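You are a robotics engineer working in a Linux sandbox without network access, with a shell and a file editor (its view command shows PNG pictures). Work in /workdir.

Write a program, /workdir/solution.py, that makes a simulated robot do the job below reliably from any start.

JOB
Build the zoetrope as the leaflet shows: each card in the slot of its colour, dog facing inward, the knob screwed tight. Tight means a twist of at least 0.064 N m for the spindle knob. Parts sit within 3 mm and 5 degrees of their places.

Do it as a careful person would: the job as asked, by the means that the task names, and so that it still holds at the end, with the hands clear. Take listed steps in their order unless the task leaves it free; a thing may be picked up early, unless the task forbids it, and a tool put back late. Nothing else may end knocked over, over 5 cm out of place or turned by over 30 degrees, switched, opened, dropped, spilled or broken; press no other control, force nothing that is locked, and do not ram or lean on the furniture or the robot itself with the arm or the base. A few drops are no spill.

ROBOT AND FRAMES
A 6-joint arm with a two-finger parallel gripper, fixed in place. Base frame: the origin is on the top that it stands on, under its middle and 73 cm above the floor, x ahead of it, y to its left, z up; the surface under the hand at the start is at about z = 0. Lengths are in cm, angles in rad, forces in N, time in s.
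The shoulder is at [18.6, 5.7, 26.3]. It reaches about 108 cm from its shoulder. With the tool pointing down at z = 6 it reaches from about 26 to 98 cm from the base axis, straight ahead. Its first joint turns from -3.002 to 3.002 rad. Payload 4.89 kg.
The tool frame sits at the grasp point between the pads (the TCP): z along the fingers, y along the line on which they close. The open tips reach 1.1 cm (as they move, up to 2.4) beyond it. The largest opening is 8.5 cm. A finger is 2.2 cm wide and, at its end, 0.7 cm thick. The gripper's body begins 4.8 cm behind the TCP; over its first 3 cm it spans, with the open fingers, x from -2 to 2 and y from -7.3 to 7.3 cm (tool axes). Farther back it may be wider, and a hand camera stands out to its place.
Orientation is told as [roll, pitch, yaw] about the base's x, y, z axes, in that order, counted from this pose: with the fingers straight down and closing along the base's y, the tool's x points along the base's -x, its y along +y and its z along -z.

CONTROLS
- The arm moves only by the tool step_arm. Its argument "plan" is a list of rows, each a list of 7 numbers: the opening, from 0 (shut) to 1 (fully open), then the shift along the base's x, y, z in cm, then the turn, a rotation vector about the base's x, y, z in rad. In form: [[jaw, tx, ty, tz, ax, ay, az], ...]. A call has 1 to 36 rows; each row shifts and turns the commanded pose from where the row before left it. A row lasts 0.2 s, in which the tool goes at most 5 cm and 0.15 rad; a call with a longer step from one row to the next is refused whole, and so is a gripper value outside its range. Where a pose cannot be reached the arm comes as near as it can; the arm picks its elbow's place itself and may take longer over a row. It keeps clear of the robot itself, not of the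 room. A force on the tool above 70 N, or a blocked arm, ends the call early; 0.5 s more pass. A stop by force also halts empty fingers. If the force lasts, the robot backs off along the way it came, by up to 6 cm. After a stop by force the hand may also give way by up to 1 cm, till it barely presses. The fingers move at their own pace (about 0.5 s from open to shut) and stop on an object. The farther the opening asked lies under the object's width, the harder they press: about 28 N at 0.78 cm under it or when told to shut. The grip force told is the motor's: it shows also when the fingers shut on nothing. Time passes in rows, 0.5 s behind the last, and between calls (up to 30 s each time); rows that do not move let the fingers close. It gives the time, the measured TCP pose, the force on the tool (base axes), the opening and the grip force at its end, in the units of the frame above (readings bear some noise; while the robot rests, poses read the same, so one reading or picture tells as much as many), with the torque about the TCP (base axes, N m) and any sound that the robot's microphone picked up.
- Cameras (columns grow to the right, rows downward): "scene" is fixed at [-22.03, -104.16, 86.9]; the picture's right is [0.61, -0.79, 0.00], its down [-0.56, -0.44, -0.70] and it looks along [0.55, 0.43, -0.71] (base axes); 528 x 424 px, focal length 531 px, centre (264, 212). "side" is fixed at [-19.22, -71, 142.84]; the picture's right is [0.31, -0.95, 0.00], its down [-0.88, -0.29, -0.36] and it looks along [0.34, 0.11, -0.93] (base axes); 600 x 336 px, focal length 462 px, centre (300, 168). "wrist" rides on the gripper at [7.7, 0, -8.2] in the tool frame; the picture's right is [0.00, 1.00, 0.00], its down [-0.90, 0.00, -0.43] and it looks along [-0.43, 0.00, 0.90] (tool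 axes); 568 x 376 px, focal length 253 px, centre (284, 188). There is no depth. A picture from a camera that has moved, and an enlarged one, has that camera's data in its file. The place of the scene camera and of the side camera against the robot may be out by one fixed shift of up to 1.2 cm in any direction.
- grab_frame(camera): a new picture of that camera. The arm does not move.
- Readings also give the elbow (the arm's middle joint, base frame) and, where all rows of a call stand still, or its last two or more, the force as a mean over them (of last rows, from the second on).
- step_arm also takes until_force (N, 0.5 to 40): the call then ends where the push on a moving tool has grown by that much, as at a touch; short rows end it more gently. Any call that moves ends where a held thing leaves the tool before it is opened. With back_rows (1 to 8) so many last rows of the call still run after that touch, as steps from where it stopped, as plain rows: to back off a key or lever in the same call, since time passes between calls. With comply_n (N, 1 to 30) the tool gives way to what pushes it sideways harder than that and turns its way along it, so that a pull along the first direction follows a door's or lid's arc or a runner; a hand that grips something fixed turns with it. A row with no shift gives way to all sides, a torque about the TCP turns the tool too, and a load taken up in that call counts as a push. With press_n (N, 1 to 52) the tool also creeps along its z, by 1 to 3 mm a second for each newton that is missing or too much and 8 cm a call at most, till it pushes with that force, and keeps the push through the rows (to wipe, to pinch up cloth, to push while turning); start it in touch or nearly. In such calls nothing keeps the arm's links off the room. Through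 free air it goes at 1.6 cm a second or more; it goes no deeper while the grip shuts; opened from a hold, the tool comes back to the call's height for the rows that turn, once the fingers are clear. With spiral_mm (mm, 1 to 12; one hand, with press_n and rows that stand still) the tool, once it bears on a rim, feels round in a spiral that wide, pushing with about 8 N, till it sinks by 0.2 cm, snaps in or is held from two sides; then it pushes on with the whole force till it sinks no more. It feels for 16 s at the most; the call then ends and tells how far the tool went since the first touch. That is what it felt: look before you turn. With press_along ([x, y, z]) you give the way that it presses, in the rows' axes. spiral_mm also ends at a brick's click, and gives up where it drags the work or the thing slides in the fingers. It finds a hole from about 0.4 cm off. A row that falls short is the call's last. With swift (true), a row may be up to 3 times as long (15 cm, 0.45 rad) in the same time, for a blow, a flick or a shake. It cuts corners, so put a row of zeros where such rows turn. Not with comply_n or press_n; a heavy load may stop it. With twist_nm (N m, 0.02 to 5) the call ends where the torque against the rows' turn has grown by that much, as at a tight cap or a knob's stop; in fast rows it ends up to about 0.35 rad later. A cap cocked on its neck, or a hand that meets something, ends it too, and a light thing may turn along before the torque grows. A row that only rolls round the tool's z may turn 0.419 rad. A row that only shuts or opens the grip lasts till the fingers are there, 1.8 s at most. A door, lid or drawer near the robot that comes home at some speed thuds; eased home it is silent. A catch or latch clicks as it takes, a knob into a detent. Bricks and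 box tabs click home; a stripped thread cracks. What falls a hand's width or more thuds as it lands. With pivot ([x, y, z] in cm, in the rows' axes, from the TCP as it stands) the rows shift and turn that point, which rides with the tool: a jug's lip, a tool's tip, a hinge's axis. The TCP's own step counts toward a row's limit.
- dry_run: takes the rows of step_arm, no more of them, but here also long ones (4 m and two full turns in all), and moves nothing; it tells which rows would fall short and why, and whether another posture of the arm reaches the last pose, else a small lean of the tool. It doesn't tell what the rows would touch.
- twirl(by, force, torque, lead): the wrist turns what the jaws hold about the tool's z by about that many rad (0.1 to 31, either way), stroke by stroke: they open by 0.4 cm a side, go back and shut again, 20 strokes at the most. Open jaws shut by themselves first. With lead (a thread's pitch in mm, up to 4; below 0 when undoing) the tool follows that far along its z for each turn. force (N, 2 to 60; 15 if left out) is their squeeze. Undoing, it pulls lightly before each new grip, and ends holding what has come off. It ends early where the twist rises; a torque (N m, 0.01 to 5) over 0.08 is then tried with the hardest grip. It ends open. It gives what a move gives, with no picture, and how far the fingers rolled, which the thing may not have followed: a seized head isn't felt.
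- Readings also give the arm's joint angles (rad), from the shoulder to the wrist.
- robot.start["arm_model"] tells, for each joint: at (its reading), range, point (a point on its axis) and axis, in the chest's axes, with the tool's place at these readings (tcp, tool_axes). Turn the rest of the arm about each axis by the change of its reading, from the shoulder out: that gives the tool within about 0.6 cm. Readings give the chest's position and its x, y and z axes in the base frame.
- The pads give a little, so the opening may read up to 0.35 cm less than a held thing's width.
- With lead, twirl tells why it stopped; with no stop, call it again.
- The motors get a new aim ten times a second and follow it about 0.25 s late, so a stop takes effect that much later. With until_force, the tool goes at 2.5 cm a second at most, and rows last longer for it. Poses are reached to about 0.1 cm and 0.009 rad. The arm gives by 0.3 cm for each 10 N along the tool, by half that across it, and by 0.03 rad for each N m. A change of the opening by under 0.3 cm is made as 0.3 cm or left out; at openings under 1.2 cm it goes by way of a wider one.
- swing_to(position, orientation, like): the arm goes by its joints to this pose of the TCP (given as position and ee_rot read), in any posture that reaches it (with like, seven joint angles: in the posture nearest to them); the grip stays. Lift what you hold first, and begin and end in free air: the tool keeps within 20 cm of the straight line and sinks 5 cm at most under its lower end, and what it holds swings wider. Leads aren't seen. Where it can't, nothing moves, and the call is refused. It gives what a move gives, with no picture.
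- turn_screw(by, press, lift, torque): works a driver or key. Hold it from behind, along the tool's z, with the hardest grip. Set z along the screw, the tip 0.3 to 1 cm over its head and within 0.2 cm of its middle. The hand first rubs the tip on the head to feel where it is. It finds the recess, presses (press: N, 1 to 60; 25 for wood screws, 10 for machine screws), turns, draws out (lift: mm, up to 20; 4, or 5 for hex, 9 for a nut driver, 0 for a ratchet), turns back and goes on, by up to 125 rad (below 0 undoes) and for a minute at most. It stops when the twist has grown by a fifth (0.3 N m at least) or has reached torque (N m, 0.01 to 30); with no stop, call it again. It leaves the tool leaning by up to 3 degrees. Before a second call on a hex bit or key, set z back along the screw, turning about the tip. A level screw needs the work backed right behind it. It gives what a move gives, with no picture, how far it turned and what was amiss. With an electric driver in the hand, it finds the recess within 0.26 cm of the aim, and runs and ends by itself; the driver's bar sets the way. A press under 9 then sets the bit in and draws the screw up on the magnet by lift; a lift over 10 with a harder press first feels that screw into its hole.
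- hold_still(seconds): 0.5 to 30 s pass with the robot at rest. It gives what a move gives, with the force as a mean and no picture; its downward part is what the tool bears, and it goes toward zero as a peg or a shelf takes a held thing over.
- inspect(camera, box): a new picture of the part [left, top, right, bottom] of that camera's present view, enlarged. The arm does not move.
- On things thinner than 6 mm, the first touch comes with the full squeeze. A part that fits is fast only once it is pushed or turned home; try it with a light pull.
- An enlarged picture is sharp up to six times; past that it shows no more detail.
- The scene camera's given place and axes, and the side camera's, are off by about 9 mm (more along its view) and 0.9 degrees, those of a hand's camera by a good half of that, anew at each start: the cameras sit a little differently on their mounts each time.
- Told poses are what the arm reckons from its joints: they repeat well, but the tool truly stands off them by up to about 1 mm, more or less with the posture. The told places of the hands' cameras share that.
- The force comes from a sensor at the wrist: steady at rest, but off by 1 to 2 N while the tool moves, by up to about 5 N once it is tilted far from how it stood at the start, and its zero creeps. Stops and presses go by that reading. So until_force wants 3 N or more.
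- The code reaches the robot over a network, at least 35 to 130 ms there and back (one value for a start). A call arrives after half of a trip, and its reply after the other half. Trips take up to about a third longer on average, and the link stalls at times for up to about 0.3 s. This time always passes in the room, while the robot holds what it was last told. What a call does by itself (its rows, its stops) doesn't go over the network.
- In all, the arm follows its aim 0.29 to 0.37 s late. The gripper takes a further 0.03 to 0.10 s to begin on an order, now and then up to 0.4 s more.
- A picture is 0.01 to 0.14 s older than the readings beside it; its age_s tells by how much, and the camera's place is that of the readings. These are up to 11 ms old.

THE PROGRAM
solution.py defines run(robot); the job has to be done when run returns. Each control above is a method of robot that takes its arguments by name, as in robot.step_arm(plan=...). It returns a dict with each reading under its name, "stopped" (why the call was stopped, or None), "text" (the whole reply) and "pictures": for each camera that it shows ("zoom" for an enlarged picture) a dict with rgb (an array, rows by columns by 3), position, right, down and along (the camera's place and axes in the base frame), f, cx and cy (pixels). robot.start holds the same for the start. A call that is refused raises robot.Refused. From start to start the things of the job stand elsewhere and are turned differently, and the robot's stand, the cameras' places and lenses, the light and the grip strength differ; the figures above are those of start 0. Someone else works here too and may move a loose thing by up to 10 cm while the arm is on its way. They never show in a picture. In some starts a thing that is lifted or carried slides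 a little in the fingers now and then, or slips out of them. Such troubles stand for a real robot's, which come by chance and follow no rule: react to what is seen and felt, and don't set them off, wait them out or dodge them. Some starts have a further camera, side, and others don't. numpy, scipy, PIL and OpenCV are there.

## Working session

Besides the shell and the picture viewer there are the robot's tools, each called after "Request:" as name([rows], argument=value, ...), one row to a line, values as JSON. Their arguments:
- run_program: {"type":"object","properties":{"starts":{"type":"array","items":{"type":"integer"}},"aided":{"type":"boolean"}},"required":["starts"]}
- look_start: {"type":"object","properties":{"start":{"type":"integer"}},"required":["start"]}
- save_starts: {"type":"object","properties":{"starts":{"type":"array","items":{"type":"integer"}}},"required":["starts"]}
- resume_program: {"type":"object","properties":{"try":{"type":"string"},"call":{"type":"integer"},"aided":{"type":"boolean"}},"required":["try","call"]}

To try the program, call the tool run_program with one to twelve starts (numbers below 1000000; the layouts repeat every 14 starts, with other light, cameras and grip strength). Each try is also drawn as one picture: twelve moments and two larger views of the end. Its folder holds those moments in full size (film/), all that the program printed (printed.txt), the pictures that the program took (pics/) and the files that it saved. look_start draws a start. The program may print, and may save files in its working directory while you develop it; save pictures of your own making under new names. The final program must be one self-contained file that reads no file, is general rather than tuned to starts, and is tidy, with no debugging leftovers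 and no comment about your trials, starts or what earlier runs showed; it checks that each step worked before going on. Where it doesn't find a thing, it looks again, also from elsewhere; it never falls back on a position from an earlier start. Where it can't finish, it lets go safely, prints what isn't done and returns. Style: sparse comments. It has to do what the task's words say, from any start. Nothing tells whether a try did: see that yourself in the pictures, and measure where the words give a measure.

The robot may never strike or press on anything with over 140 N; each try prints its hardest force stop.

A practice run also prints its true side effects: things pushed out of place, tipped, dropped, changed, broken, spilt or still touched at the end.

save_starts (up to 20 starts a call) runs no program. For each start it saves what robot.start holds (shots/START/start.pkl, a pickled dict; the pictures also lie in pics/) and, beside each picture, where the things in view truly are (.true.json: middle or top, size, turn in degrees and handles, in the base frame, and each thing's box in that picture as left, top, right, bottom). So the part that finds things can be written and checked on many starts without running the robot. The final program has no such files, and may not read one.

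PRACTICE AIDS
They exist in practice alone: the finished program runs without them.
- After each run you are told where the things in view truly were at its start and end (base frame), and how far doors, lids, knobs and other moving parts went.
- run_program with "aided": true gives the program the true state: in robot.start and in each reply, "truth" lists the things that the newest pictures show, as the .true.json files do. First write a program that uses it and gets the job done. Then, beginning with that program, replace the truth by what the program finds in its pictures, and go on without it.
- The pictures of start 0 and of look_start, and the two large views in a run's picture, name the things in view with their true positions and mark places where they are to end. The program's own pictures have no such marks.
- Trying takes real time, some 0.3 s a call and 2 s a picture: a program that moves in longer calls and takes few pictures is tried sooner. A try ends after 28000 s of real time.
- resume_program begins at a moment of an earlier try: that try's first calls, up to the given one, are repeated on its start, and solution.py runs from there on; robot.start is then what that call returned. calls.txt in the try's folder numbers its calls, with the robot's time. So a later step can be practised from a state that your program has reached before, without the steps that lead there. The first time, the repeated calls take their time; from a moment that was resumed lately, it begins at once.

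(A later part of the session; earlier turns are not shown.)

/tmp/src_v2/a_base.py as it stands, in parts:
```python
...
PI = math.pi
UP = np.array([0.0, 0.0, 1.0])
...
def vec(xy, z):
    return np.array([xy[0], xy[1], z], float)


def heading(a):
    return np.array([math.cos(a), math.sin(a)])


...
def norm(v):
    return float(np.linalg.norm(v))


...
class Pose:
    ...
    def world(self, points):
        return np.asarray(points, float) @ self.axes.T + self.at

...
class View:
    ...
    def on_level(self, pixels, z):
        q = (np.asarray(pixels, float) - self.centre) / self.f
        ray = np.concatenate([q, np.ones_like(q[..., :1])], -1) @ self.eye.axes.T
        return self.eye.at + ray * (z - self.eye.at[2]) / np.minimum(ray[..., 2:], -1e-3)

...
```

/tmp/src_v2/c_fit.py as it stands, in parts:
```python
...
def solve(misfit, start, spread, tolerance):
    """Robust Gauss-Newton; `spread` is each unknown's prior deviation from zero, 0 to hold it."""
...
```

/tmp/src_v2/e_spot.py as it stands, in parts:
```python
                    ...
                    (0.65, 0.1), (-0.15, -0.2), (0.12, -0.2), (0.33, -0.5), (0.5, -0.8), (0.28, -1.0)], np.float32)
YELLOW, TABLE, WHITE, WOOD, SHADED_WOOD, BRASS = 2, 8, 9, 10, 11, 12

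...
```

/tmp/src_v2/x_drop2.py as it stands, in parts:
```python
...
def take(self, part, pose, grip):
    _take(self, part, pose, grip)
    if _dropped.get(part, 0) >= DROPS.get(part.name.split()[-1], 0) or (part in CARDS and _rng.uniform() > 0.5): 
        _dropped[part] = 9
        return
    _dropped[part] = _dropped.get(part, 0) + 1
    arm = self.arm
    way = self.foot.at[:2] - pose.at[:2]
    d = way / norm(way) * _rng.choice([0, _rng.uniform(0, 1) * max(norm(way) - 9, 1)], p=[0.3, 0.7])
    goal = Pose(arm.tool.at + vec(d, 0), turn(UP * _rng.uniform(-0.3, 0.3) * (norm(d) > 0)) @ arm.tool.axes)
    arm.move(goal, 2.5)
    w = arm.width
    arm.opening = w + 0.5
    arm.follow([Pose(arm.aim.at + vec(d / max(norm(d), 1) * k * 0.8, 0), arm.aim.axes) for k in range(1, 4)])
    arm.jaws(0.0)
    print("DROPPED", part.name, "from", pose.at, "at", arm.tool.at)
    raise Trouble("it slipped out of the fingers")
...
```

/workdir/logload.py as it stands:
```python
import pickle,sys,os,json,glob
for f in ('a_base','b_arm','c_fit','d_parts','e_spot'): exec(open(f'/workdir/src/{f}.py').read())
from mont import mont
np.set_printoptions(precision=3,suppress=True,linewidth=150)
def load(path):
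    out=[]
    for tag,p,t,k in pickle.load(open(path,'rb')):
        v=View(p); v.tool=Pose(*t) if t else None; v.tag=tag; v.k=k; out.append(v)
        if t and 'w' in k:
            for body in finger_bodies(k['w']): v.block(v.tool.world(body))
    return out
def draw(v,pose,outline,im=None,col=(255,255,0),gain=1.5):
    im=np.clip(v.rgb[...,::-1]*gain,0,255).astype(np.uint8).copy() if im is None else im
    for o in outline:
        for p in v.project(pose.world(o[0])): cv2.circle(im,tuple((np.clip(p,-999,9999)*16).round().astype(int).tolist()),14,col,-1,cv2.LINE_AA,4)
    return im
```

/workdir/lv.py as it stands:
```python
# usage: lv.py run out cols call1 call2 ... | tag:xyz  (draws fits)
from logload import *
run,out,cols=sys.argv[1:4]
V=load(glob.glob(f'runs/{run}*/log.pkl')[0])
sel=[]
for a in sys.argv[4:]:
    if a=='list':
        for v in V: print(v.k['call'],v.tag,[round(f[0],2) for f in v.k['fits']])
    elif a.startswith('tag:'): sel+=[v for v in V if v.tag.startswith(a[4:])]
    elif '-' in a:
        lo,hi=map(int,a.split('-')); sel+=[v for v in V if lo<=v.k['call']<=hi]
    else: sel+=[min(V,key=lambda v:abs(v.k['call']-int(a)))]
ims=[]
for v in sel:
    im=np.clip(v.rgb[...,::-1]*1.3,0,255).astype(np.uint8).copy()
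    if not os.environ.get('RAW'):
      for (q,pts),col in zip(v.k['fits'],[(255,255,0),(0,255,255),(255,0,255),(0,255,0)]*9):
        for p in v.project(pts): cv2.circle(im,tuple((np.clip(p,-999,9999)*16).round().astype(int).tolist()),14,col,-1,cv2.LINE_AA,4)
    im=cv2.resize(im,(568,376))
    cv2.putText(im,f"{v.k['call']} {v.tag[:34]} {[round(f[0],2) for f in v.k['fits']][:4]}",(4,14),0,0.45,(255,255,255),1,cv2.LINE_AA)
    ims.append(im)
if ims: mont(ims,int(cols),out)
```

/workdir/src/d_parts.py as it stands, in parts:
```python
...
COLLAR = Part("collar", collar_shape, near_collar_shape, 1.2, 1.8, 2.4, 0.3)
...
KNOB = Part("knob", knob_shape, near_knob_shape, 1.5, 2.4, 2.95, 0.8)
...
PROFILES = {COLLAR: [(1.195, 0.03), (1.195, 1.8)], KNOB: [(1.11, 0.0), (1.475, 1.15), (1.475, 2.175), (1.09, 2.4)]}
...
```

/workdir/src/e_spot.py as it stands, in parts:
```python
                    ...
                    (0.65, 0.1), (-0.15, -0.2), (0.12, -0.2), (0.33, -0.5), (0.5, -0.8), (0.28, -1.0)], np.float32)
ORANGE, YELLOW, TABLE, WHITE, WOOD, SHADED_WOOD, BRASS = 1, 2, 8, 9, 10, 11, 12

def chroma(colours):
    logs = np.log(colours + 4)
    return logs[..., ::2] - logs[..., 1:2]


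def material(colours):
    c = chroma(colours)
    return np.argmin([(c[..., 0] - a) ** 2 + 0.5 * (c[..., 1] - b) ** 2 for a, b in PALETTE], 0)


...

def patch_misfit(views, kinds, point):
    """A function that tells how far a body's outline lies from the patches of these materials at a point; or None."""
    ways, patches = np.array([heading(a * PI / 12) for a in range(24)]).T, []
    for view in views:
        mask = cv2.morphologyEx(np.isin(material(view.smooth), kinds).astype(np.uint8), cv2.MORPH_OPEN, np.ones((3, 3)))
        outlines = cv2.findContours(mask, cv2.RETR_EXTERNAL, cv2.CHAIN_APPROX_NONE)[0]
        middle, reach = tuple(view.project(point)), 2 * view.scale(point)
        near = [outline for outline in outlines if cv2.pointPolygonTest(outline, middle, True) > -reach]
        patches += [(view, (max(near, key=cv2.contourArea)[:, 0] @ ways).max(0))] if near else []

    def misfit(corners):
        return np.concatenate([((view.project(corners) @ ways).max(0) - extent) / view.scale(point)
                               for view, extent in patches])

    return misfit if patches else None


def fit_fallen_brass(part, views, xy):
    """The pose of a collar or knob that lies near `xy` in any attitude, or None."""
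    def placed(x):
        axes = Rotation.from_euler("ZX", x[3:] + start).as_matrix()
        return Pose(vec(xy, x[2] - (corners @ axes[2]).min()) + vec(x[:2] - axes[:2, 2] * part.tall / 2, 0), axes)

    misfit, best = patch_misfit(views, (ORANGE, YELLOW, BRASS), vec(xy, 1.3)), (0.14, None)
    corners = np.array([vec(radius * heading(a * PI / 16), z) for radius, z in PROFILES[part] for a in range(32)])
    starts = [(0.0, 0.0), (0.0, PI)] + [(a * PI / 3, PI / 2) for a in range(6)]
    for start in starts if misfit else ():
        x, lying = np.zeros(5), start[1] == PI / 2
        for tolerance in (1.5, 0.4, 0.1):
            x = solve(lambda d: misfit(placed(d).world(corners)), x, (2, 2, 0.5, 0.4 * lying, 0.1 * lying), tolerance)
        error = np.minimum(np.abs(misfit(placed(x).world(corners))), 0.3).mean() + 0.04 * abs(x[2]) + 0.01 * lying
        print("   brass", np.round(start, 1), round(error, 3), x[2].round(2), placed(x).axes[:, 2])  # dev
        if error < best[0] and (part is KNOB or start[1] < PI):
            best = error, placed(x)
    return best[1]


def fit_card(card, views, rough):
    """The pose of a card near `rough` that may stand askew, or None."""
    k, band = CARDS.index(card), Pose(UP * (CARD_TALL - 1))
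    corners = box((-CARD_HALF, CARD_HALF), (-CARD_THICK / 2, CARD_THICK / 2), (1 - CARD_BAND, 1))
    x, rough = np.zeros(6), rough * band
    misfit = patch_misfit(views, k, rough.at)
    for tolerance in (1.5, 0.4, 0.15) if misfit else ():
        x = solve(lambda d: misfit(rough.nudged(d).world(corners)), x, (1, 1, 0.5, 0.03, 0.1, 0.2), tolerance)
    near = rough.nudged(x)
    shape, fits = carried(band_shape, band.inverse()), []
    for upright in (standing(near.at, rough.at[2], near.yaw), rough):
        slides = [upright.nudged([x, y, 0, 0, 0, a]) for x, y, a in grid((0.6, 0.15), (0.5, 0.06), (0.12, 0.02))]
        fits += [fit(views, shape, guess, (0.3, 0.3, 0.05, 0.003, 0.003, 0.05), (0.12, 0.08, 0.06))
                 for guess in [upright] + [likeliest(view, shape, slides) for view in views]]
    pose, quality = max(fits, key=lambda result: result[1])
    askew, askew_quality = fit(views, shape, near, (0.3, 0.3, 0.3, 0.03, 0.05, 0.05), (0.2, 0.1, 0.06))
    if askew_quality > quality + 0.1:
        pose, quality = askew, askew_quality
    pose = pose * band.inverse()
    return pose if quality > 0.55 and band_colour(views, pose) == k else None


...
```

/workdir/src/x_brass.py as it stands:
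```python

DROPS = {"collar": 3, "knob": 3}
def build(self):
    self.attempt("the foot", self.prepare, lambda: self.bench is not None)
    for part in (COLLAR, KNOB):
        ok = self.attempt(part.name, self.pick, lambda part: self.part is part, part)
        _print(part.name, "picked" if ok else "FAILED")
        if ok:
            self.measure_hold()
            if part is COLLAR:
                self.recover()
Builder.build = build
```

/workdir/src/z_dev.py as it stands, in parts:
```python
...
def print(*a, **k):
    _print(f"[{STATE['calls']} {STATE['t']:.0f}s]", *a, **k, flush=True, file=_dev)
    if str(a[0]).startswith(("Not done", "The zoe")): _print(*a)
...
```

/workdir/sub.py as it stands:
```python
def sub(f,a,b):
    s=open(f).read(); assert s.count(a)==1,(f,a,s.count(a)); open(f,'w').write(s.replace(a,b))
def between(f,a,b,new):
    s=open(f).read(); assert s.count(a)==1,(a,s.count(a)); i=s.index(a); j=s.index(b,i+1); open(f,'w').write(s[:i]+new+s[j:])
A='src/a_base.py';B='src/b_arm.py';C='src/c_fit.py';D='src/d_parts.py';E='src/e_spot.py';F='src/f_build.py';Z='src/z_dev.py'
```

```bash
cd /workdir && cat > /tmp/ed.py <<'E'
from sub import *
between(E,"def fit_fallen_brass(","def fit_card(",'''def fit_fallen_brass(part, views, xy):
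    """The pose of a collar or knob that lies near `xy` in any attitude, or None."""
    def placed(x):
        axes = Rotation.from_euler("ZX", x[3:] + start).as_matrix()
        return Pose(vec(xy[:2] + x[:2] - axes[:2, 2] * kind.tall / 2, x[2] - (corners @ axes[2]).min()), axes)

    def misfits(x):
        return misfit(placed(x).world(corners)) + 0.05

    misfit, best = patch_misfit(views, (ORANGE, YELLOW, BRASS), vec(xy, 1.3)), (0.14, None)
    starts = [(0.0, 0.0)] + [(a * PI / 3, PI / 2) for a in range(6)]
    for kind, start in [*itertools.product(PROFILES, starts), (KNOB, (0.0, PI))] if misfit else ():
        corners = np.array([vec(radius * heading(a * PI / 16), z) for radius, z in PROFILES[kind] for a in range(32)])
        x, lying = np.zeros(5), start[1] == PI / 2
        for tolerance in (1.5, 0.4, 0.1):
            x = solve(misfits, x, (2, 2, 0.5, 0.4 * lying, 0.1 * lying), tolerance)
        error = np.minimum(np.abs(misfits(x)), 0.3).mean() + 0.04 * abs(x[2]) + 0.01 * lying
        if error < best[0]:
            best = error, placed(x) if kind is part else None
    print("   brass", round(best[0], 3))  # dev
    return best[1]


''')
E
PYTHONPATH=.:$PYTHONPATH python /tmp/ed.py
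cat > t_brass.py <<'E'
import io,contextlib
from logload import *
for run in sorted(glob.glob('runs/'+sys.argv[1]+'_*')):
    V=[v for v in load(run+'/log.pkl') if v.tag.startswith('stand_up')]; last=None; out=[]
    for i in range(0,len(V)-2,3):
        vs=V[i:i+3]; xy=np.mean([v.on_level(v.size/2,1.3) for v in vs],0)
        T=[t for t in vs[0].k['truth'] if ('knob' in t['name'] or 'collar' in t['name']) and norm(np.array(t['centre'][:2])-xy[:2])<3]
        if not T or T[0]['centre']==last: continue
        last=T[0]['centre']; part=KNOB if 'knob' in T[0]['name'] else COLLAR
        with contextlib.redirect_stdout(io.StringIO()) as o: p=fit_fallen_brass(part,vs,xy)
        out.append(f"{part.name[0]}{T[0]['tilt']}>"+(f"{np.degrees(np.arccos(p.axes[2,2])):.0f} d{norm(p.world(UP*part.tall/2)-T[0]['centre']):.2f}" if p else "None")+" e"+o.getvalue().split()[-1])
    print(run[5:],' | '.join(out))
E
python t_brass.py 053; python lv.py 053_start0 /tmp/a.png 3 62-84; head -60 runs/053_start0/dev.txt | grep -v brass | cut -c1-120 | sed -n 4,24p
```

```text
053_start0 c0>None e0.14 | c0>0 d0.25 e0.133 | c0>0 d0.27 e0.136 | c0>0 d0.23 e0.133 | k0>0 d0.15 e0.085 | k69>80 d0.29 e0.087 | k92>0 d0.45 e0.113 | k0>0 d0.12 e0.098 | k92>0 d0.47 e0.112 | k0>0 d0.18 e0.096 | k92>88 d0.32 e0.115 | k0>0 d0.14 e0.097 | k180>180 d0.23 e0.089 | k92>0 d0.40 e0.117 | k0>0 d0.11 e0.096 | k92>0 d0.46 e0.116 | k92>0 d0.45 e0.115 | k0>0 d0.12 e0.094
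053_start1 c0>0 d0.14 e0.121 | c0>0 d0.12 e0.118 | k0>0 d0.07 e0.094 | k0>0 d0.07 e0.089 | c0>0 d0.09 e0.12 | k180>180 d0.11 e0.087
053_start2 k0>0 d0.07 e0.076 | c0>0 d0.15 e0.117 | c0>0 d0.17 e0.119 | c0>0 d0.18 e0.123 | k0>0 d0.02 e0.077 | k71>81 d0.18 e0.084 | k0>0 d0.11 e0.092
053_start3 c0>0 d0.18 e0.117 | c0>0 d0.25 e0.119 | c0>0 d0.20 e0.12 | k180>180 d0.27 e0.095
[64 68s]    located collar [ 43.   -60.84   0.  ] 0
[65 68s]    grip (array([ 43.  , -60.84,   2.66]), 0.0, array([0., 0.]))
[68 73s]      fit collar_shape [ 42.98 -61.28   0.  ] q=0.46
[68 73s]      fit knob_shape [ 42.93 -60.75   0.  ] q=0.92
[72 77s]    located collar [ 17.58 -33.82   0.  ] 0
[72 77s]  > stand_up collar [ 17.58 -33.82   0.  ]
[84 91s]    fallen None
[85 91s]    grip (array([ 17.58, -33.82,   2.66]), 0.0, array([0., 0.]))
[88 99s]      fit collar_shape [ 17.58 -33.85   0.  ] q=1.00
[88 99s]      fit knob_shape [ 17.91 -33.58   0.  ] q=0.31
[88 99s]  > take collar [ 17.58 -33.85   0.  ] [ 17.58 -33.85   2.66]
[98 114s]    lifted 2.19 27.3
[100 117s]    ! ['heard: thud'] [24.31, -45.13, 15.24] F [0.2, 0.4, 0.4] w 2.64
[101 118s] DROPPED collar from [ 17.58 -33.85   0.  ] at [ 24.31 -45.12  15.23]
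[101 118s] Trouble with collar: it slipped out of the fingers
[107 124s]    NOTE after collar | bearing collar [23.1, -43.3, 0.9] 0
[110 126s]    located collar [ 23.14 -43.42   0.  ] 0
[110 126s]  > stand_up collar [ 23.14 -43.42   0.  ]
[122 140s]    fallen (array([ 23.15, -43.27,   0.88]), array([0., 0., 1.]))
[123 140s]    grip (array([ 23.15, -43.27,   2.64]), 0.0, array([0., 0.]))
[126 147s]      fit collar_shape [ 23.15 -43.29  -0.02] q=1.00
```

View /tmp/a.png

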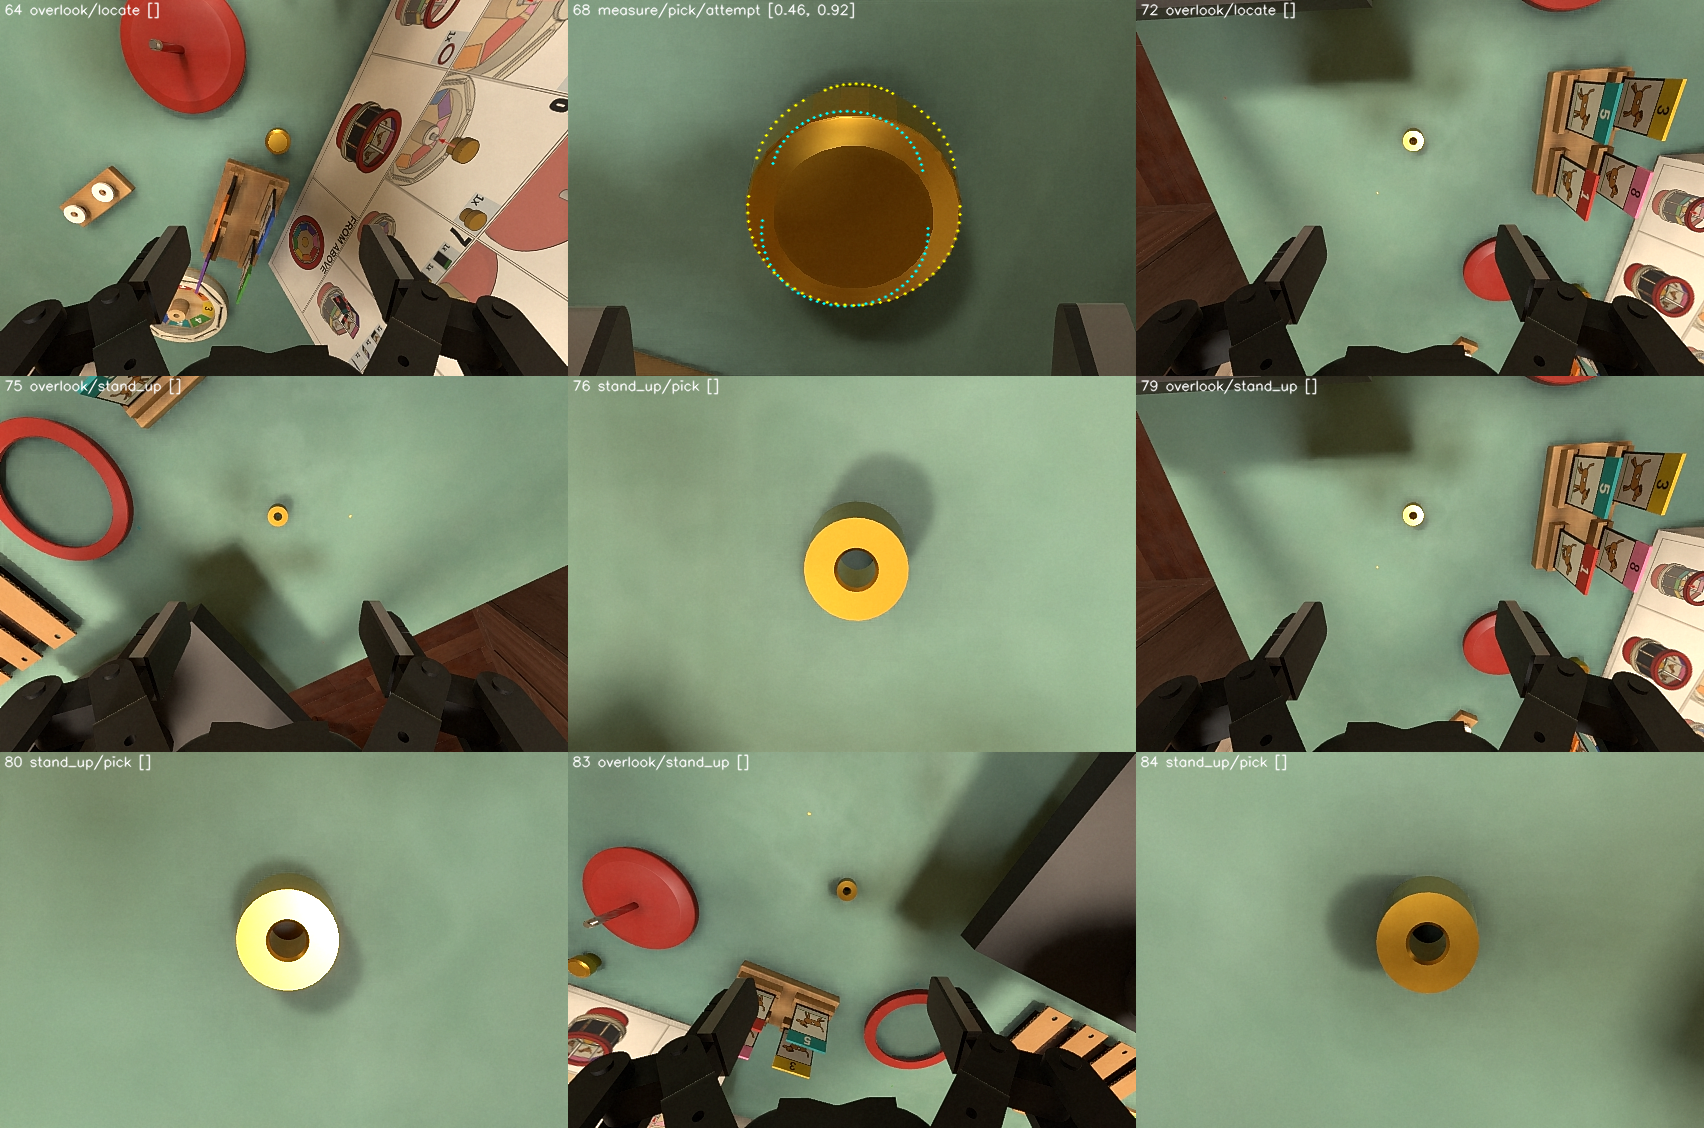

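```bash
cd /workdir && cat > /tmp/ed.py <<'E'
from sub import *
sub(E,'''def patch_misfit(views, kinds, point):
    """A function that tells how far a body's outline lies from the patches of these materials at a point; or None."""''','''def brassy(colours):
    """Brass lacks blue, also where it mirrors the table, or else it glares."""
    red, blue = np.moveaxis(chroma(colours), -1, 0)
    return (blue < -TH[0] - TH[1] * np.maximum(red, 0)) | (colours[..., 1] > 215) & (red > -0.06)


def patch_misfit(views, belongs, point):
    """A function that tells how far a body's outline lies from the patches of some colours at a point; or None."""''')
sub(E,"mask = cv2.morphologyEx(np.isin(material(view.smooth), kinds).astype(np.uint8), cv2.MORPH_OPEN, np.ones((3, 3)))","mask = cv2.morphologyEx(belongs(view.smooth).astype(np.uint8), cv2.MORPH_OPEN, np.ones((3, 3)))")
sub(E,"patch_misfit(views, (ORANGE, YELLOW, BRASS), vec(xy, 1.3))","patch_misfit(views, brassy, vec(xy, 1.3))")
sub(E,"patch_misfit(views, k, rough.at)","patch_misfit(views, lambda colours: material(colours) == k, rough.at)")
sub(E,"ORANGE, YELLOW, TABLE, WHITE, WOOD, SHADED_WOOD, BRASS = 1, 2,","YELLOW, TABLE, WHITE, WOOD, SHADED_WOOD, BRASS = 2,")
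sub(E,"world(corners)) + 0.05","world(corners))")
E
PYTHONPATH=.:$PYTHONPATH python /tmp/ed.py; sed -i 's/^from logload import \*/from logload import *\nimport logload; logload.TH=eval(sys.argv[2]) if len(sys.argv)>2 else 0/' t_brass.py
for t in "(0.5,0.7)" "(0.6,0.6)" "(0.42,0.9)"; do echo $t; python t_brass.py 053 "$t" | cut -c1-260; done
```

```text
(0.5,0.7)
053_start0 c0>0 d0.07 e0.052 | c0>0 d0.08 e0.041 | c0>0 d0.06 e0.029 | c0>0 d0.05 e0.029 | k0>0 d0.06 e0.052 | k69>75 d0.14 e0.047 | k92>90 d0.08 e0.04 | k0>0 d0.14 e0.025 | k92>91 d0.08 e0.049 | k0>0 d0.07 e0.019 | k92>90 d0.08 e0.045 | k0>0 d0.10 e0.025 | k1
053_start1 c0>0 d0.12 e0.042 | c0>0 d0.22 e0.038 | k0>0 d0.12 e0.035 | k0>0 d0.18 e0.055 | c0>0 d0.18 e0.042 | k180>180 d0.18 e0.067
053_start2 k0>0 d0.13 e0.076 | c0>0 d0.11 e0.028 | c0>0 d0.11 e0.049 | c0>0 d0.09 e0.05 | k0>0 d0.17 e0.109 | k71>76 d0.07 e0.076 | k0>0 d0.10 e0.07
053_start3 c0>0 d0.17 e0.083 | c0>0 d0.21 e0.041 | c0>0 d0.18 e0.047 | k180>180 d0.08 e0.035
(0.6,0.6)
053_start0 c0>0 d0.05 e0.101 | c0>0 d0.06 e0.099 | c0>0 d0.06 e0.1 | c0>0 d0.02 e0.092 | k0>0 d0.08 e0.047 | k69>75 d0.14 e0.047 | k92>89 d0.08 e0.062 | k0>0 d0.15 e0.047 | k92>90 d0.08 e0.056 | k0>0 d0.09 e0.04 | k92>90 d0.09 e0.058 | k0>0 d0.12 e0.046 | k180
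053_start1 c0>0 d0.08 e0.09 | c0>0 d0.16 e0.089 | k0>0 d0.15 e0.044 | k0>0 d0.22 e0.043 | c0>0 d0.12 e0.089 | k180>180 d0.16 e0.047
053_start2 k0>0 d0.14 e0.03 | c0>0 d0.10 e0.053 | c0>0 d0.10 e0.05 | c0>0 d0.09 e0.048 | k0>0 d0.18 e0.031 | k71>77 d0.06 e0.06 | k0>0 d0.09 e0.069
053_start3 c0>0 d0.11 e0.07 | c0>0 d0.17 e0.072 | c0>0 d0.12 e0.071 | k180>180 d0.07 e0.044
(0.42,0.9)
053_start0 c0>0 d0.09 e0.022 | c0>0 d0.08 e0.025 | c0>0 d0.06 e0.02 | c0>0 d0.04 e0.019 | k0>0 d0.05 e0.062 | k69>79 d0.08 e0.086 | k92>91 d0.07 e0.043 | k0>0 d0.11 e0.018 | k92>92 d0.07 e0.066 | k0>0 d0.05 e0.016 | k92>90 d0.06 e0.065 | k0>0 d0.07 e0.023 | k1
053_start1 c0>0 d0.12 e0.035 | c0>0 d0.19 e0.092 | k0>0 d0.12 e0.044 | k0>0 d0.15 e0.067 | c0>0 d0.16 e0.1 | k180>180 d0.15 e0.108
053_start2 k0>0 d0.13 e0.124 | c0>0 d0.12 e0.062 | c0>0 d0.12 e0.064 | c0>0 d0.10 e0.059 | k0>0 d0.15 e0.125 | k71>76 d0.10 e0.091 | k0>0 d0.11 e0.072
053_start3 c0>0 d0.13 e0.119 | c0>0 d0.19 e0.11 | c0>0 d0.14 e0.11 | k180>180 d0.08 e0.023
```

```bash
cd /workdir && sed -i 's/-TH\[0\] - TH\[1\] \*/-0.53 - 0.7 */' src/e_spot.py && sed -e 's/^    arm.move(goal, 2.5)/    if part is COLLAR: goal = goal.nudged([0, 0, 0, 0, 0.7, 0]); goal.at[2] = 9\n    arm.move(goal, 2.5)/' src/x_drop2.py > /tmp/xd.py; ./mk.sh; cat /tmp/xd.py src/x_brass.py >> solution.py; sed -i 's/^DROPS = .*/DROPS = {"collar": 2, "knob": 3}/' solution.py
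```

```text
(no output)
```

Request:
run_program(starts=[15,17,18,19], aided=true)

```text
start 15: the program ran to its end; ended at 1220 s after 814 calls; force stops 0; side effects: none; picture: runs/054_start15/film.png
truly, at the start (base frame, cm): zoetrope foot middle [29.4, -48.2, 4.1], turned -11.0 degrees; picture card middle [24.7, -33.7, 5.5], turned -78.0 degrees; picture card middle [29.5, -64.4, 5.5], turned -77.0 degrees; picture card middle [27.9, -24.9, 5.5], turned -78.0 degrees; picture card middle [36.2, -71.1, 5.5], turned -77.0 degrees; picture card middle [23.0, -25.9, 5.5], turned -78.0 degrees; picture card middle [34.4, -63.3, 5.5], turned -77.0 degrees; picture card middle [31.3, -72.2, 5.5], turned -77.0 degrees; picture card middle [29.6, -32.7, 5.5], turned -78.0 degrees; slotted turntable middle [43.7, -89.9, 1.4], turned -118.0 degrees; rim ring middle [28.8, -7.1, 0.7], turned 178.0 degrees; bearing collar middle [45.5, -57.6, 0.9], turned -47.0 degrees; nylon washer middle [18.6, -66.2, 2.3], turned 102.0 degrees; nylon washer middle [19.7, -71.7, 2.3], turned 102.0 degrees; spindle knob middle [15.2, -59.5, 1.2], turned -63.0 degrees; leaflet middle [59.5, -51.0, 13.3], turned -91.0 degrees
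truly, at the end (base frame, cm): zoetrope foot middle [30.2, -48.3, 4.1], turned -12.0 degrees; picture card middle [24.6, -33.8, 5.5], turned -78.0 degrees; picture card middle [29.5, -64.4, 5.5], turned -77.0 degrees; picture card middle [27.9, -25.0, 5.5], turned -78.0 degrees; picture card middle [36.2, -71.1, 5.5], turned -77.0 degrees; picture card middle [22.9, -26.0, 5.5], turned -78.0 degrees; picture card middle [34.4, -63.3, 5.5], turned -77.0 degrees; picture card middle [31.3, -72.2, 5.5], turned -77.0 degrees; picture card middle [29.3, -32.8, 5.5], turned -78.0 degrees; slotted turntable middle [43.7, -89.9, 1.4], turned -118.0 degrees; rim ring middle [28.8, -7.1, 0.7], turned 178.0 degrees; bearing collar middle [41.4, -26.0, 1.1], turned -60.0 degrees; nylon washer middle [18.6, -66.2, 2.3], turned 102.0 degrees; nylon washer middle [19.7, -71.7, 2.3], turned 102.0 degrees; spindle knob middle [20.8, -47.4, 1.2], turned -78.0 degrees; card rack middle [26.2, -29.4, 1.5], turned -78.0 degrees
collar FAILED
knob FAILED

start 17: the program ran to its end; ended at 914 s after 644 calls; force stops 0; side effects: zoe knob is still touched; zoe collar was dropped, not set down; zoe knob was dropped, not set down; picture: runs/054_start17/film.png
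truly, at the start (base frame, cm): zoetrope foot middle [12.8, -57.1, 4.1], turned 100.0 degrees; picture card middle [32.7, -44.8, 5.5], turned -97.0 degrees; picture card middle [32.0, -72.7, 5.5], turned -77.0 degrees; picture card middle [38.6, -37.4, 5.5], turned -97.0 degrees; picture card middle [38.7, -79.3, 5.5], turned -77.0 degrees; picture card middle [33.6, -36.8, 5.5], turned -97.0 degrees; picture card middle [36.9, -71.6, 5.5], turned -77.0 degrees; picture card middle [33.8, -80.5, 5.5], turned -77.0 degrees; picture card middle [37.7, -45.4, 5.5], turned -97.0 degrees; slotted turntable middle [15.7, -91.9, 1.4], turned 37.0 degrees; rim ring middle [42.8, -17.2, 0.7], turned 55.0 degrees; bearing collar middle [32.7, -58.7, 0.9], turned -113.0 degrees; nylon washer middle [21.3, -69.5, 2.3], turned 75.0 degrees; nylon washer middle [19.8, -74.9, 2.3], turned 75.0 degrees; spindle knob middle [25.0, -38.0, 1.2], turned -55.0 degrees; leaflet middle [55.9, -52.4, 13.3], turned -85.0 degrees
truly, at the end (base frame, cm): zoetrope foot middle [12.8, -57.1, 4.1], turned 100.0 degrees; picture card middle [33.5, -44.4, 5.5], turned -95.0 degrees; picture card middle [32.0, -72.7, 5.5], turned -77.0 degrees; picture card middle [38.9, -36.9, 5.5], turned -95.0 degrees; picture card middle [38.7, -79.3, 5.5], turned -77.0 degrees; picture card middle [33.9, -36.5, 5.5], turned -95.0 degrees; picture card middle [36.9, -71.6, 5.5], turned -77.0 degrees; picture card middle [33.8, -80.5, 5.5], turned -77.0 degrees; picture card middle [38.2, -44.9, 5.5], turned -95.0 degrees; slotted turntable middle [15.7, -91.9, 1.4], turned 37.0 degrees; rim ring middle [42.8, -17.2, 0.7], turned 55.0 degrees; bearing collar middle [44.1, -47.3, 1.1], turned -151.0 degrees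; nylon washer middle [21.3, -69.5, 2.3], turned 75.0 degrees; nylon washer middle [19.8, -74.9, 2.3], turned 75.0 degrees; spindle knob middle [20.7, -41.6, 13.8], turned 99.0 degrees; card rack middle [36.1, -40.6, 1.5], turned -95.0 degrees
collar FAILED
knob picked

start 18: the program ran to its end; ended at 1021 s after 726 calls; force stops 0; side effects: zoe knob is still touched; zoe knob was dropped, not set down; zoe collar was dropped, not set down; picture: runs/054_start18/film.png
truly, at the start (base frame, cm): zoetrope foot middle [56.7, -14.7, 4.1], turned -78.0 degrees; picture card middle [40.8, -1.5, 5.5], turned -21.0 degrees; picture card middle [71.3, -23.8, 5.5], turned -29.0 degrees; picture card middle [35.0, 6.0, 5.5], turned -21.0 degrees; picture card middle [80.7, -23.3, 5.5], turned -29.0 degrees; picture card middle [33.3, 1.3, 5.5], turned -21.0 degrees; picture card middle [73.7, -19.4, 5.5], turned -29.0 degrees; picture card middle [78.3, -27.7, 5.5], turned -29.0 degrees; picture card middle [42.5, 3.2, 5.5], turned -21.0 degrees; slotted turntable middle [89.4, -44.3, 1.4], turned -74.0 degrees; rim ring middle [23.7, 15.5, 0.7], turned 52.0 degrees; bearing collar middle [71.9, -11.2, 0.9], turned -49.0 degrees; nylon washer middle [56.8, -37.2, 2.3], turned 135.0 degrees; nylon washer middle [60.8, -41.1, 2.3], turned 135.0 degrees; spindle knob middle [50.0, 10.5, 1.2], turned 114.0 degrees; peg block middle [58.8, -39.2, 1.3], turned -45.0 degrees
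truly, at the end (base frame, cm): zoetrope foot middle [56.7, -14.7, 4.1], turned -78.0 degrees; picture card middle [40.8, -1.5, 5.5], turned -21.0 degrees; picture card middle [71.3, -23.8, 5.5], turned -29.0 degrees; picture card middle [35.0, 6.0, 5.5], turned -21.0 degrees; picture card middle [80.7, -23.3, 5.5], turned -29.0 degrees; picture card middle [33.3, 1.3, 5.5], turned -21.0 degrees; picture card middle [73.7, -19.4, 5.5], turned -29.0 degrees; picture card middle [78.3, -27.7, 5.5], turned -29.0 degrees; picture card middle [42.5, 3.2, 5.5], turned -21.0 degrees; slotted turntable middle [89.4, -44.3, 1.4], turned -74.0 degrees; rim ring middle [23.7, 15.5, 0.7], turned 52.0 degrees; bearing collar middle [65.2, 0.3, 1.1], turned -119.0 degrees; nylon washer middle [56.8, -37.2, 2.3], turned 135.0 degrees; nylon washer middle [60.8, -41.1, 2.3], turned 135.0 degrees; spindle knob middle [42.1, -37.4, 13.8], turned 164.0 degrees; peg block middle [58.8, -39.2, 1.3], turned -45.0 degrees
collar FAILED
knob picked

start 19: the program ran to its end; ended at 1835 s after 1300 calls; force stops 0; side effects: none; picture: runs/054_start19/film.png
truly, at the start (base frame, cm): zoetrope foot middle [16.0, -54.8, 4.1], turned -55.0 degrees; picture card middle [29.3, -42.8, 5.5], turned -93.0 degrees; picture card middle [29.9, -70.2, 5.5], turned -93.0 degrees; picture card middle [34.7, -35.1, 5.5], turned -93.0 degrees; picture card middle [34.5, -78.4, 5.5], turned -93.0 degrees; picture card middle [29.7, -34.8, 5.5], turned -93.0 degrees; picture card middle [34.8, -70.4, 5.5], turned -93.0 degrees; picture card middle [29.5, -78.2, 5.5], turned -93.0 degrees; picture card middle [34.3, -43.1, 5.5], turned -93.0 degrees; slotted turntable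 middle [14.7, -96.6, 1.4], turned -53.0 degrees; rim ring middle [31.8, -17.6, 0.7], turned -143.0 degrees; bearing collar middle [31.0, -62.7, 0.9], turned 107.0 degrees; nylon washer middle [21.4, -72.4, 2.3], turned 93.0 degrees; nylon washer middle [21.7, -78.0, 2.3], turned 93.0 degrees; spindle knob middle [31.7, -53.6, 1.2], turned -14.0 degrees; peg block middle [21.5, -75.2, 1.3], turned -87.0 degrees
truly, at the end (base frame, cm): zoetrope foot middle [16.0, -54.8, 4.1], turned -55.0 degrees; picture card middle [29.3, -42.8, 5.5], turned -93.0 degrees; picture card middle [29.9, -70.2, 5.5], turned -93.0 degrees; picture card middle [34.7, -35.1, 5.5], turned -93.0 degrees; picture card middle [34.5, -78.4, 5.5], turned -93.0 degrees; picture card middle [29.7, -34.8, 5.5], turned -93.0 degrees; picture card middle [34.8, -70.4, 5.5], turned -93.0 degrees; picture card middle [29.5, -78.2, 5.5], turned -93.0 degrees; picture card middle [34.3, -43.1, 5.5], turned -93.0 degrees; slotted turntable middle [14.7, -96.6, 1.4], turned -53.0 degrees; rim ring middle [31.8, -17.6, 0.7], turned -143.0 degrees; bearing collar middle [23.6, -57.9, 1.1], turned 127.0 degrees; nylon washer middle [21.4, -72.4, 2.3], turned 93.0 degrees; nylon washer middle [21.7, -78.0, 2.3], turned 93.0 degrees; spindle knob middle [50.2, -22.8, 1.5], turned -30.0 degrees; peg block middle [21.5, -75.2, 1.3], turned -87.0 degrees
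collar FAILED
knob FAILED
```

```bash
cd /workdir; ls runs | tail -8; for s in 15 17 18 19; do echo "== $s"; grep -E "DROPPED|NOTE|fallen|Trouble|edge grip|clearing|guarded|Traceback|FAILED|picked" runs/054_start$s/dev.txt | cut -c1-170 | head -30; done; wc -l src/*.py
```

```text
053_start0
053_start1
053_start2
053_start3
054_start15
054_start17
054_start18
054_start19
== 15
[81 100s] DROPPED collar from [ 45.49 -57.67   0.  ] at [ 36.74 -52.58   8.97]
[81 100s] Trouble with collar: it slipped out of the fingers
[88 109s]    NOTE after collar | bearing collar [36.5, -52.7, 0.9] 0
[103 125s]    fallen (array([ 36.58, -52.79,   1.05]), array([0., 0., 1.]))
[120 158s] DROPPED collar from [ 36.6  -52.76   0.15] at [ 33.8  -50.89   8.93]
[120 158s] Trouble with collar: it slipped out of the fingers
[127 168s]    NOTE after collar | bearing collar [40.3, -54.5, 1.1] 90
[142 184s]    fallen (array([ 40.37, -54.55,   1.22]), array([-0.  ,  1.  , -0.02]))
[143 184s]    edge grip [ 39.9  -54.27   3.07] [ 0.02 -0.01 -1.  ] [0.   1.86 1.4 ]
[147 184s]    clearing [ 12.18 -42.65   1.2 ] [-0.  1. -0.] (-1.0471975511965979, array([ 0., -0.]))
[163 221s] Trouble with collar: it slipped out of the fingers
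[169 231s]    NOTE after collar | bearing collar [40.2, -54.4, 1.1] 90
[184 247s]    fallen (array([ 40.19, -54.46,   1.17]), array([0.  , 1.  , 0.03]))
[185 247s]    edge grip [ 41.74 -55.35   2.54] [-0.59  0.34 -0.73] [0.   1.32 2.72]
[192 247s]    clearing [ 12.63 -43.43   0.  ] [-0. -0.  1.] (2.0943951023931953, array([-0.39,  0.68]))
[208 280s] Trouble with collar: it slipped out of the fingers
[214 287s]    NOTE after collar | bearing collar [40.2, -54.4, 1.1] 90
[229 303s]    fallen (array([ 40.19, -54.45,   1.16]), array([0.  , 1.  , 0.02]))
[230 303s]    edge grip [ 40.59 -54.68   3.03] [ 0.02 -0.01 -1.  ] [-0.    1.86  1.4 ]
[234 303s]    clearing [ 12.18 -42.65   1.2 ] [-0.  1. -0.] (2.0943951023931953, array([ 0., -0.]))
[250 341s] Trouble with collar: it slipped out of the fingers
[256 351s]    NOTE after collar | bearing collar [40.2, -54.4, 1.1] 90
[271 367s]    fallen (array([ 40.23, -54.5 ,   1.16]), array([ 0.  ,  1.  , -0.02]))
[272 367s]    edge grip [ 39.17 -53.91   2.87] [ 0.33 -0.19 -0.92] [0.   1.74 2.08]
[276 367s]    clearing [ 12.18 -42.65   1.2 ] [0. 1. 0.] (-1.047197551196598, array([-0.19,  0.32]))
[306 436s]    fallen (array([ 12.66, -43.53,   1.22]), array([ 0.,  1., -0.]))
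[307 436s]    edge grip [ 13.56 -45.12   2.53] [-0.35  0.62 -0.7 ] [-0.    1.32  2.72]
[308 436s]    clearing [ 41.43 -26.03   0.  ] [-0. -0.  1.] (-1.0471975511965983, array([-0.39,  0.68]))
[325 473s] Trouble with collar: it slipped out of the fingers
[331 483s]    NOTE after collar | bearing collar [12.6, -43.5, 1.1] 90
== 17
[76 89s] DROPPED collar from [ 32.75 -58.69   0.  ] at [ 21.57 -57.77   9.02]
[76 89s] Trouble with collar: it slipped out of the fingers
[83 97s]    NOTE after collar | bearing collar [23.2, -55.7, 0.9] 0
[104 123s]    fallen (array([ 23.26, -55.82,   0.87]), array([0., 0., 1.]))
[121 153s] DROPPED collar from [ 23.24 -55.8   -0.03] at [ 19.4  -56.28   9.04]
[121 153s] Trouble with collar: it slipped out of the fingers
[128 162s]    NOTE after collar | bearing collar [28.6, -49.4, 1.1] 90
[143 178s]    fallen (array([ 28.67, -49.44,   1.13]), array([0., 1., 0.]))
[144 178s]    edge grip [ 29.65 -50.96   2.49] [-0.38  0.59 -0.71] [-0.    1.36  2.72]
[145 178s]    clearing [ 29.06 -60.16   0.  ] [-0. -0.  1.] (-1.047197551196598, array([ 0.39, -0.68]))
[161 209s] Trouble with collar: it slipped out of the fingers
[167 216s]    NOTE after collar | bearing collar [28.6, -49.5, 1.1] 90
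[182 232s]    fallen (array([ 28.68, -49.53,   1.15]), array([ 0.,  1., -0.]))
[183 232s]    edge grip [ 29.28 -50.55   2.89] [-0.19  0.31 -0.93] [-0.    1.74  2.08]
[184 232s]    clearing [ 27.56 -60.76   1.2 ] [-0.  1.  0.] (2.9307718182940634e-16, array([-0.37,  0.  ]))
[200 264s] Trouble with collar: it slipped out of the fingers
[206 270s]    NOTE after collar | bearing collar [28.7, -49.6, 1.1] 90
[221 286s]    fallen (array([ 28.74, -49.6 ,   1.14]), array([0.  , 1.  , 0.02]))
[222 286s]    edge grip [ 28.97 -50.01   3.01] [ 0.01 -0.01 -1.  ] [0.   1.86 1.4 ]
[223 286s]    clearing [ 27.56 -60.76   1.2 ] [-0.  1.  0.] (-3.141592653589793, array([-0.,  0.]))
[226 301s] Trouble with collar: the hand met something on its way down
[265 350s]    fallen None
[285 375s]    fallen (array([ 28.75, -49.61,   1.13]), array([0.  , 1.  , 0.01]))
[286 375s]    edge grip [ 28.69 -49.51   2.89] [ 0.17 -0.29 -0.94] [-0.    1.76  0.8 ]
[287 375s]    clearing [ 27.56 -60.76   1.2 ] [-0.  1.  0.] (3.141592653589793, array([ 0.33, -0.  ]))
[290 390s] Trouble with collar: the hand met something on its way down
[323 430s]    fallen None
[349 465s]    fallen (array([ 28.75, -49.62,   1.17]), array([-0.,  1., -0.]))
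[350 465s]    edge grip [ 29.67 -51.2    2.49] [-0.36  0.61 -0.71] [-0.    1.32  2.72]
[351 465s]    clearing [ 28.46 -60.76   0.  ] [0. 0. 1.] (-2.6179938779914944, array([0.68, 0.39]))
== 18
[84 92s]    fallen (array([66.25, -4.05,  0.94]), array([0., 0., 1.]))
[101 119s] DROPPED collar from [66.23 -4.04  0.04] at [61.71 -9.03  9.06]
[101 119s] Trouble with collar: it slipped out of the fingers
[108 127s]    NOTE after collar | bearing collar [61.9, -9.0, 0.9] 0
[123 143s]    fallen (array([61.87, -9.07,  1.1 ]), array([0., 0., 1.]))
[140 168s] DROPPED collar from [61.8  -9.12  0.2 ] at [ 59.43 -11.44   8.9 ]
[140 168s] Trouble with collar: it slipped out of the fingers
[147 177s]    NOTE after collar | bearing collar [62.4, -7.2, 1.1] 90
[162 193s]    fallen None
[182 218s]    fallen (array([62.45, -7.26,  1.14]), array([-0.  ,  1.  ,  0.04]))
[183 218s]    edge grip [62.77 -6.99  3.02] [ 0.03  0.03 -1.  ] [-0.    1.86  1.4 ]
[184 218s]    clearing [ 46.02 -28.06   1.2 ] [-0.  1. -0.] (0.5235987755982994, array([-0., -0.]))
[199 252s] Trouble with collar: it slipped out of the fingers
[205 261s]    NOTE after collar | bearing collar [62.4, -7.2, 1.1] 90
[220 277s]    fallen (array([62.46, -7.29,  1.15]), array([-0.  ,  1.  ,  0.04]))
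[221 277s]    edge grip [63.3  -6.55  2.93] [-0.25 -0.22 -0.94] [-0.    1.74  2.08]
[222 277s]    clearing [ 46.02 -28.06   1.2 ] [-0.  1.  0.] (-2.617993877991494, array([0.32, 0.19]))
[238 307s] Trouble with collar: it slipped out of the fingers
[244 314s]    NOTE after collar | bearing collar [62.4, -7.3, 1.1] 90
[259 330s]    fallen (array([62.51, -7.3 ,  1.17]), array([-0.  ,  1.  , -0.03]))
[260 330s]    edge grip [62.08 -7.66  3.02] [ 0.02  0.02 -1.  ] [0.   1.86 1.4 ]
[261 330s]    clearing [ 46.02 -28.06   1.2 ] [-0.  1.  0.] (-2.6179938779914944, array([-0., -0.]))
[274 362s] Trouble with collar: it slipped out of the fingers
[280 370s]    NOTE after collar | bearing collar [64.8, -0.4, 1.1] 90
[295 386s]    fallen (array([64.79, -0.42,  1.17]), array([0.  , 1.  , 0.01]))
[296 386s]    edge grip [64.39 -0.16  3.04] [-0.01  0.01 -1.  ] [-0.    1.86  1.4 ]
[297 386s]    clearing [ 43.02 -24.46   1.2 ] [-0.  1.  0.] (0.5235987755982989, array([0., 0.]))
[297 386s]    guarded 2.116839092509073 False
[305 404s] Trouble with collar: the fingers met something on the way to the collar
[338 445s]    fallen (array([64.79, -0.4 ,  1.16]), array([-0.  ,  1.  ,  0.02]))
== 19
[82 92s] DROPPED collar from [ 30.98 -62.66   0.  ] at [ 23.24 -58.54   9.  ]
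[82 92s] Trouble with collar: it slipped out of the fingers
[89 99s]    NOTE after collar | bearing collar [23.6, -57.9, 1.1] 90
[104 114s]    fallen None
[124 139s]    fallen None
[144 169s]    fallen None
[164 193s]    fallen None
[168 198s] Trouble with collar: the collar is not to be made out from close by
[187 221s]    fallen None
[208 254s]    fallen None
[228 278s]    fallen None
[248 304s]    fallen None
[252 314s] Trouble with collar: the collar is not to be made out from close by
[271 336s]    fallen None
[291 360s]    fallen None
[311 386s]    fallen None
[331 416s]    fallen None
[335 427s] Trouble with collar: the collar is not to be made out from close by
[354 450s]    fallen None
[374 480s]    fallen None
[394 510s]    fallen None
[414 540s]    fallen None
[418 551s] Trouble with collar: the collar is not to be made out from close by
[437 575s]    fallen None
[457 605s]    fallen None
[477 635s]    fallen None
[497 665s]    fallen None
[501 676s] Trouble with collar: the collar is not to be made out from close by
[520 699s]    fallen None
[540 729s]    fallen None
   149 src/a_base.py
   186 src/b_arm.py
   130 src/c_fit.py
   128 src/d_parts.py
   446 src/e_spot.py
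   859 src/f_build.py
    12 src/x_brass.py
    69 src/x_data.py
    22 src/x_drop.py
    31 src/x_drop2.py
    45 src/x_geo.py
   106 src/x_phys.py
    31 src/x_probe.py
    21 src/x_t.py
    25 src/x_tight.py
    83 src/z_dev.py
  2343 total
```

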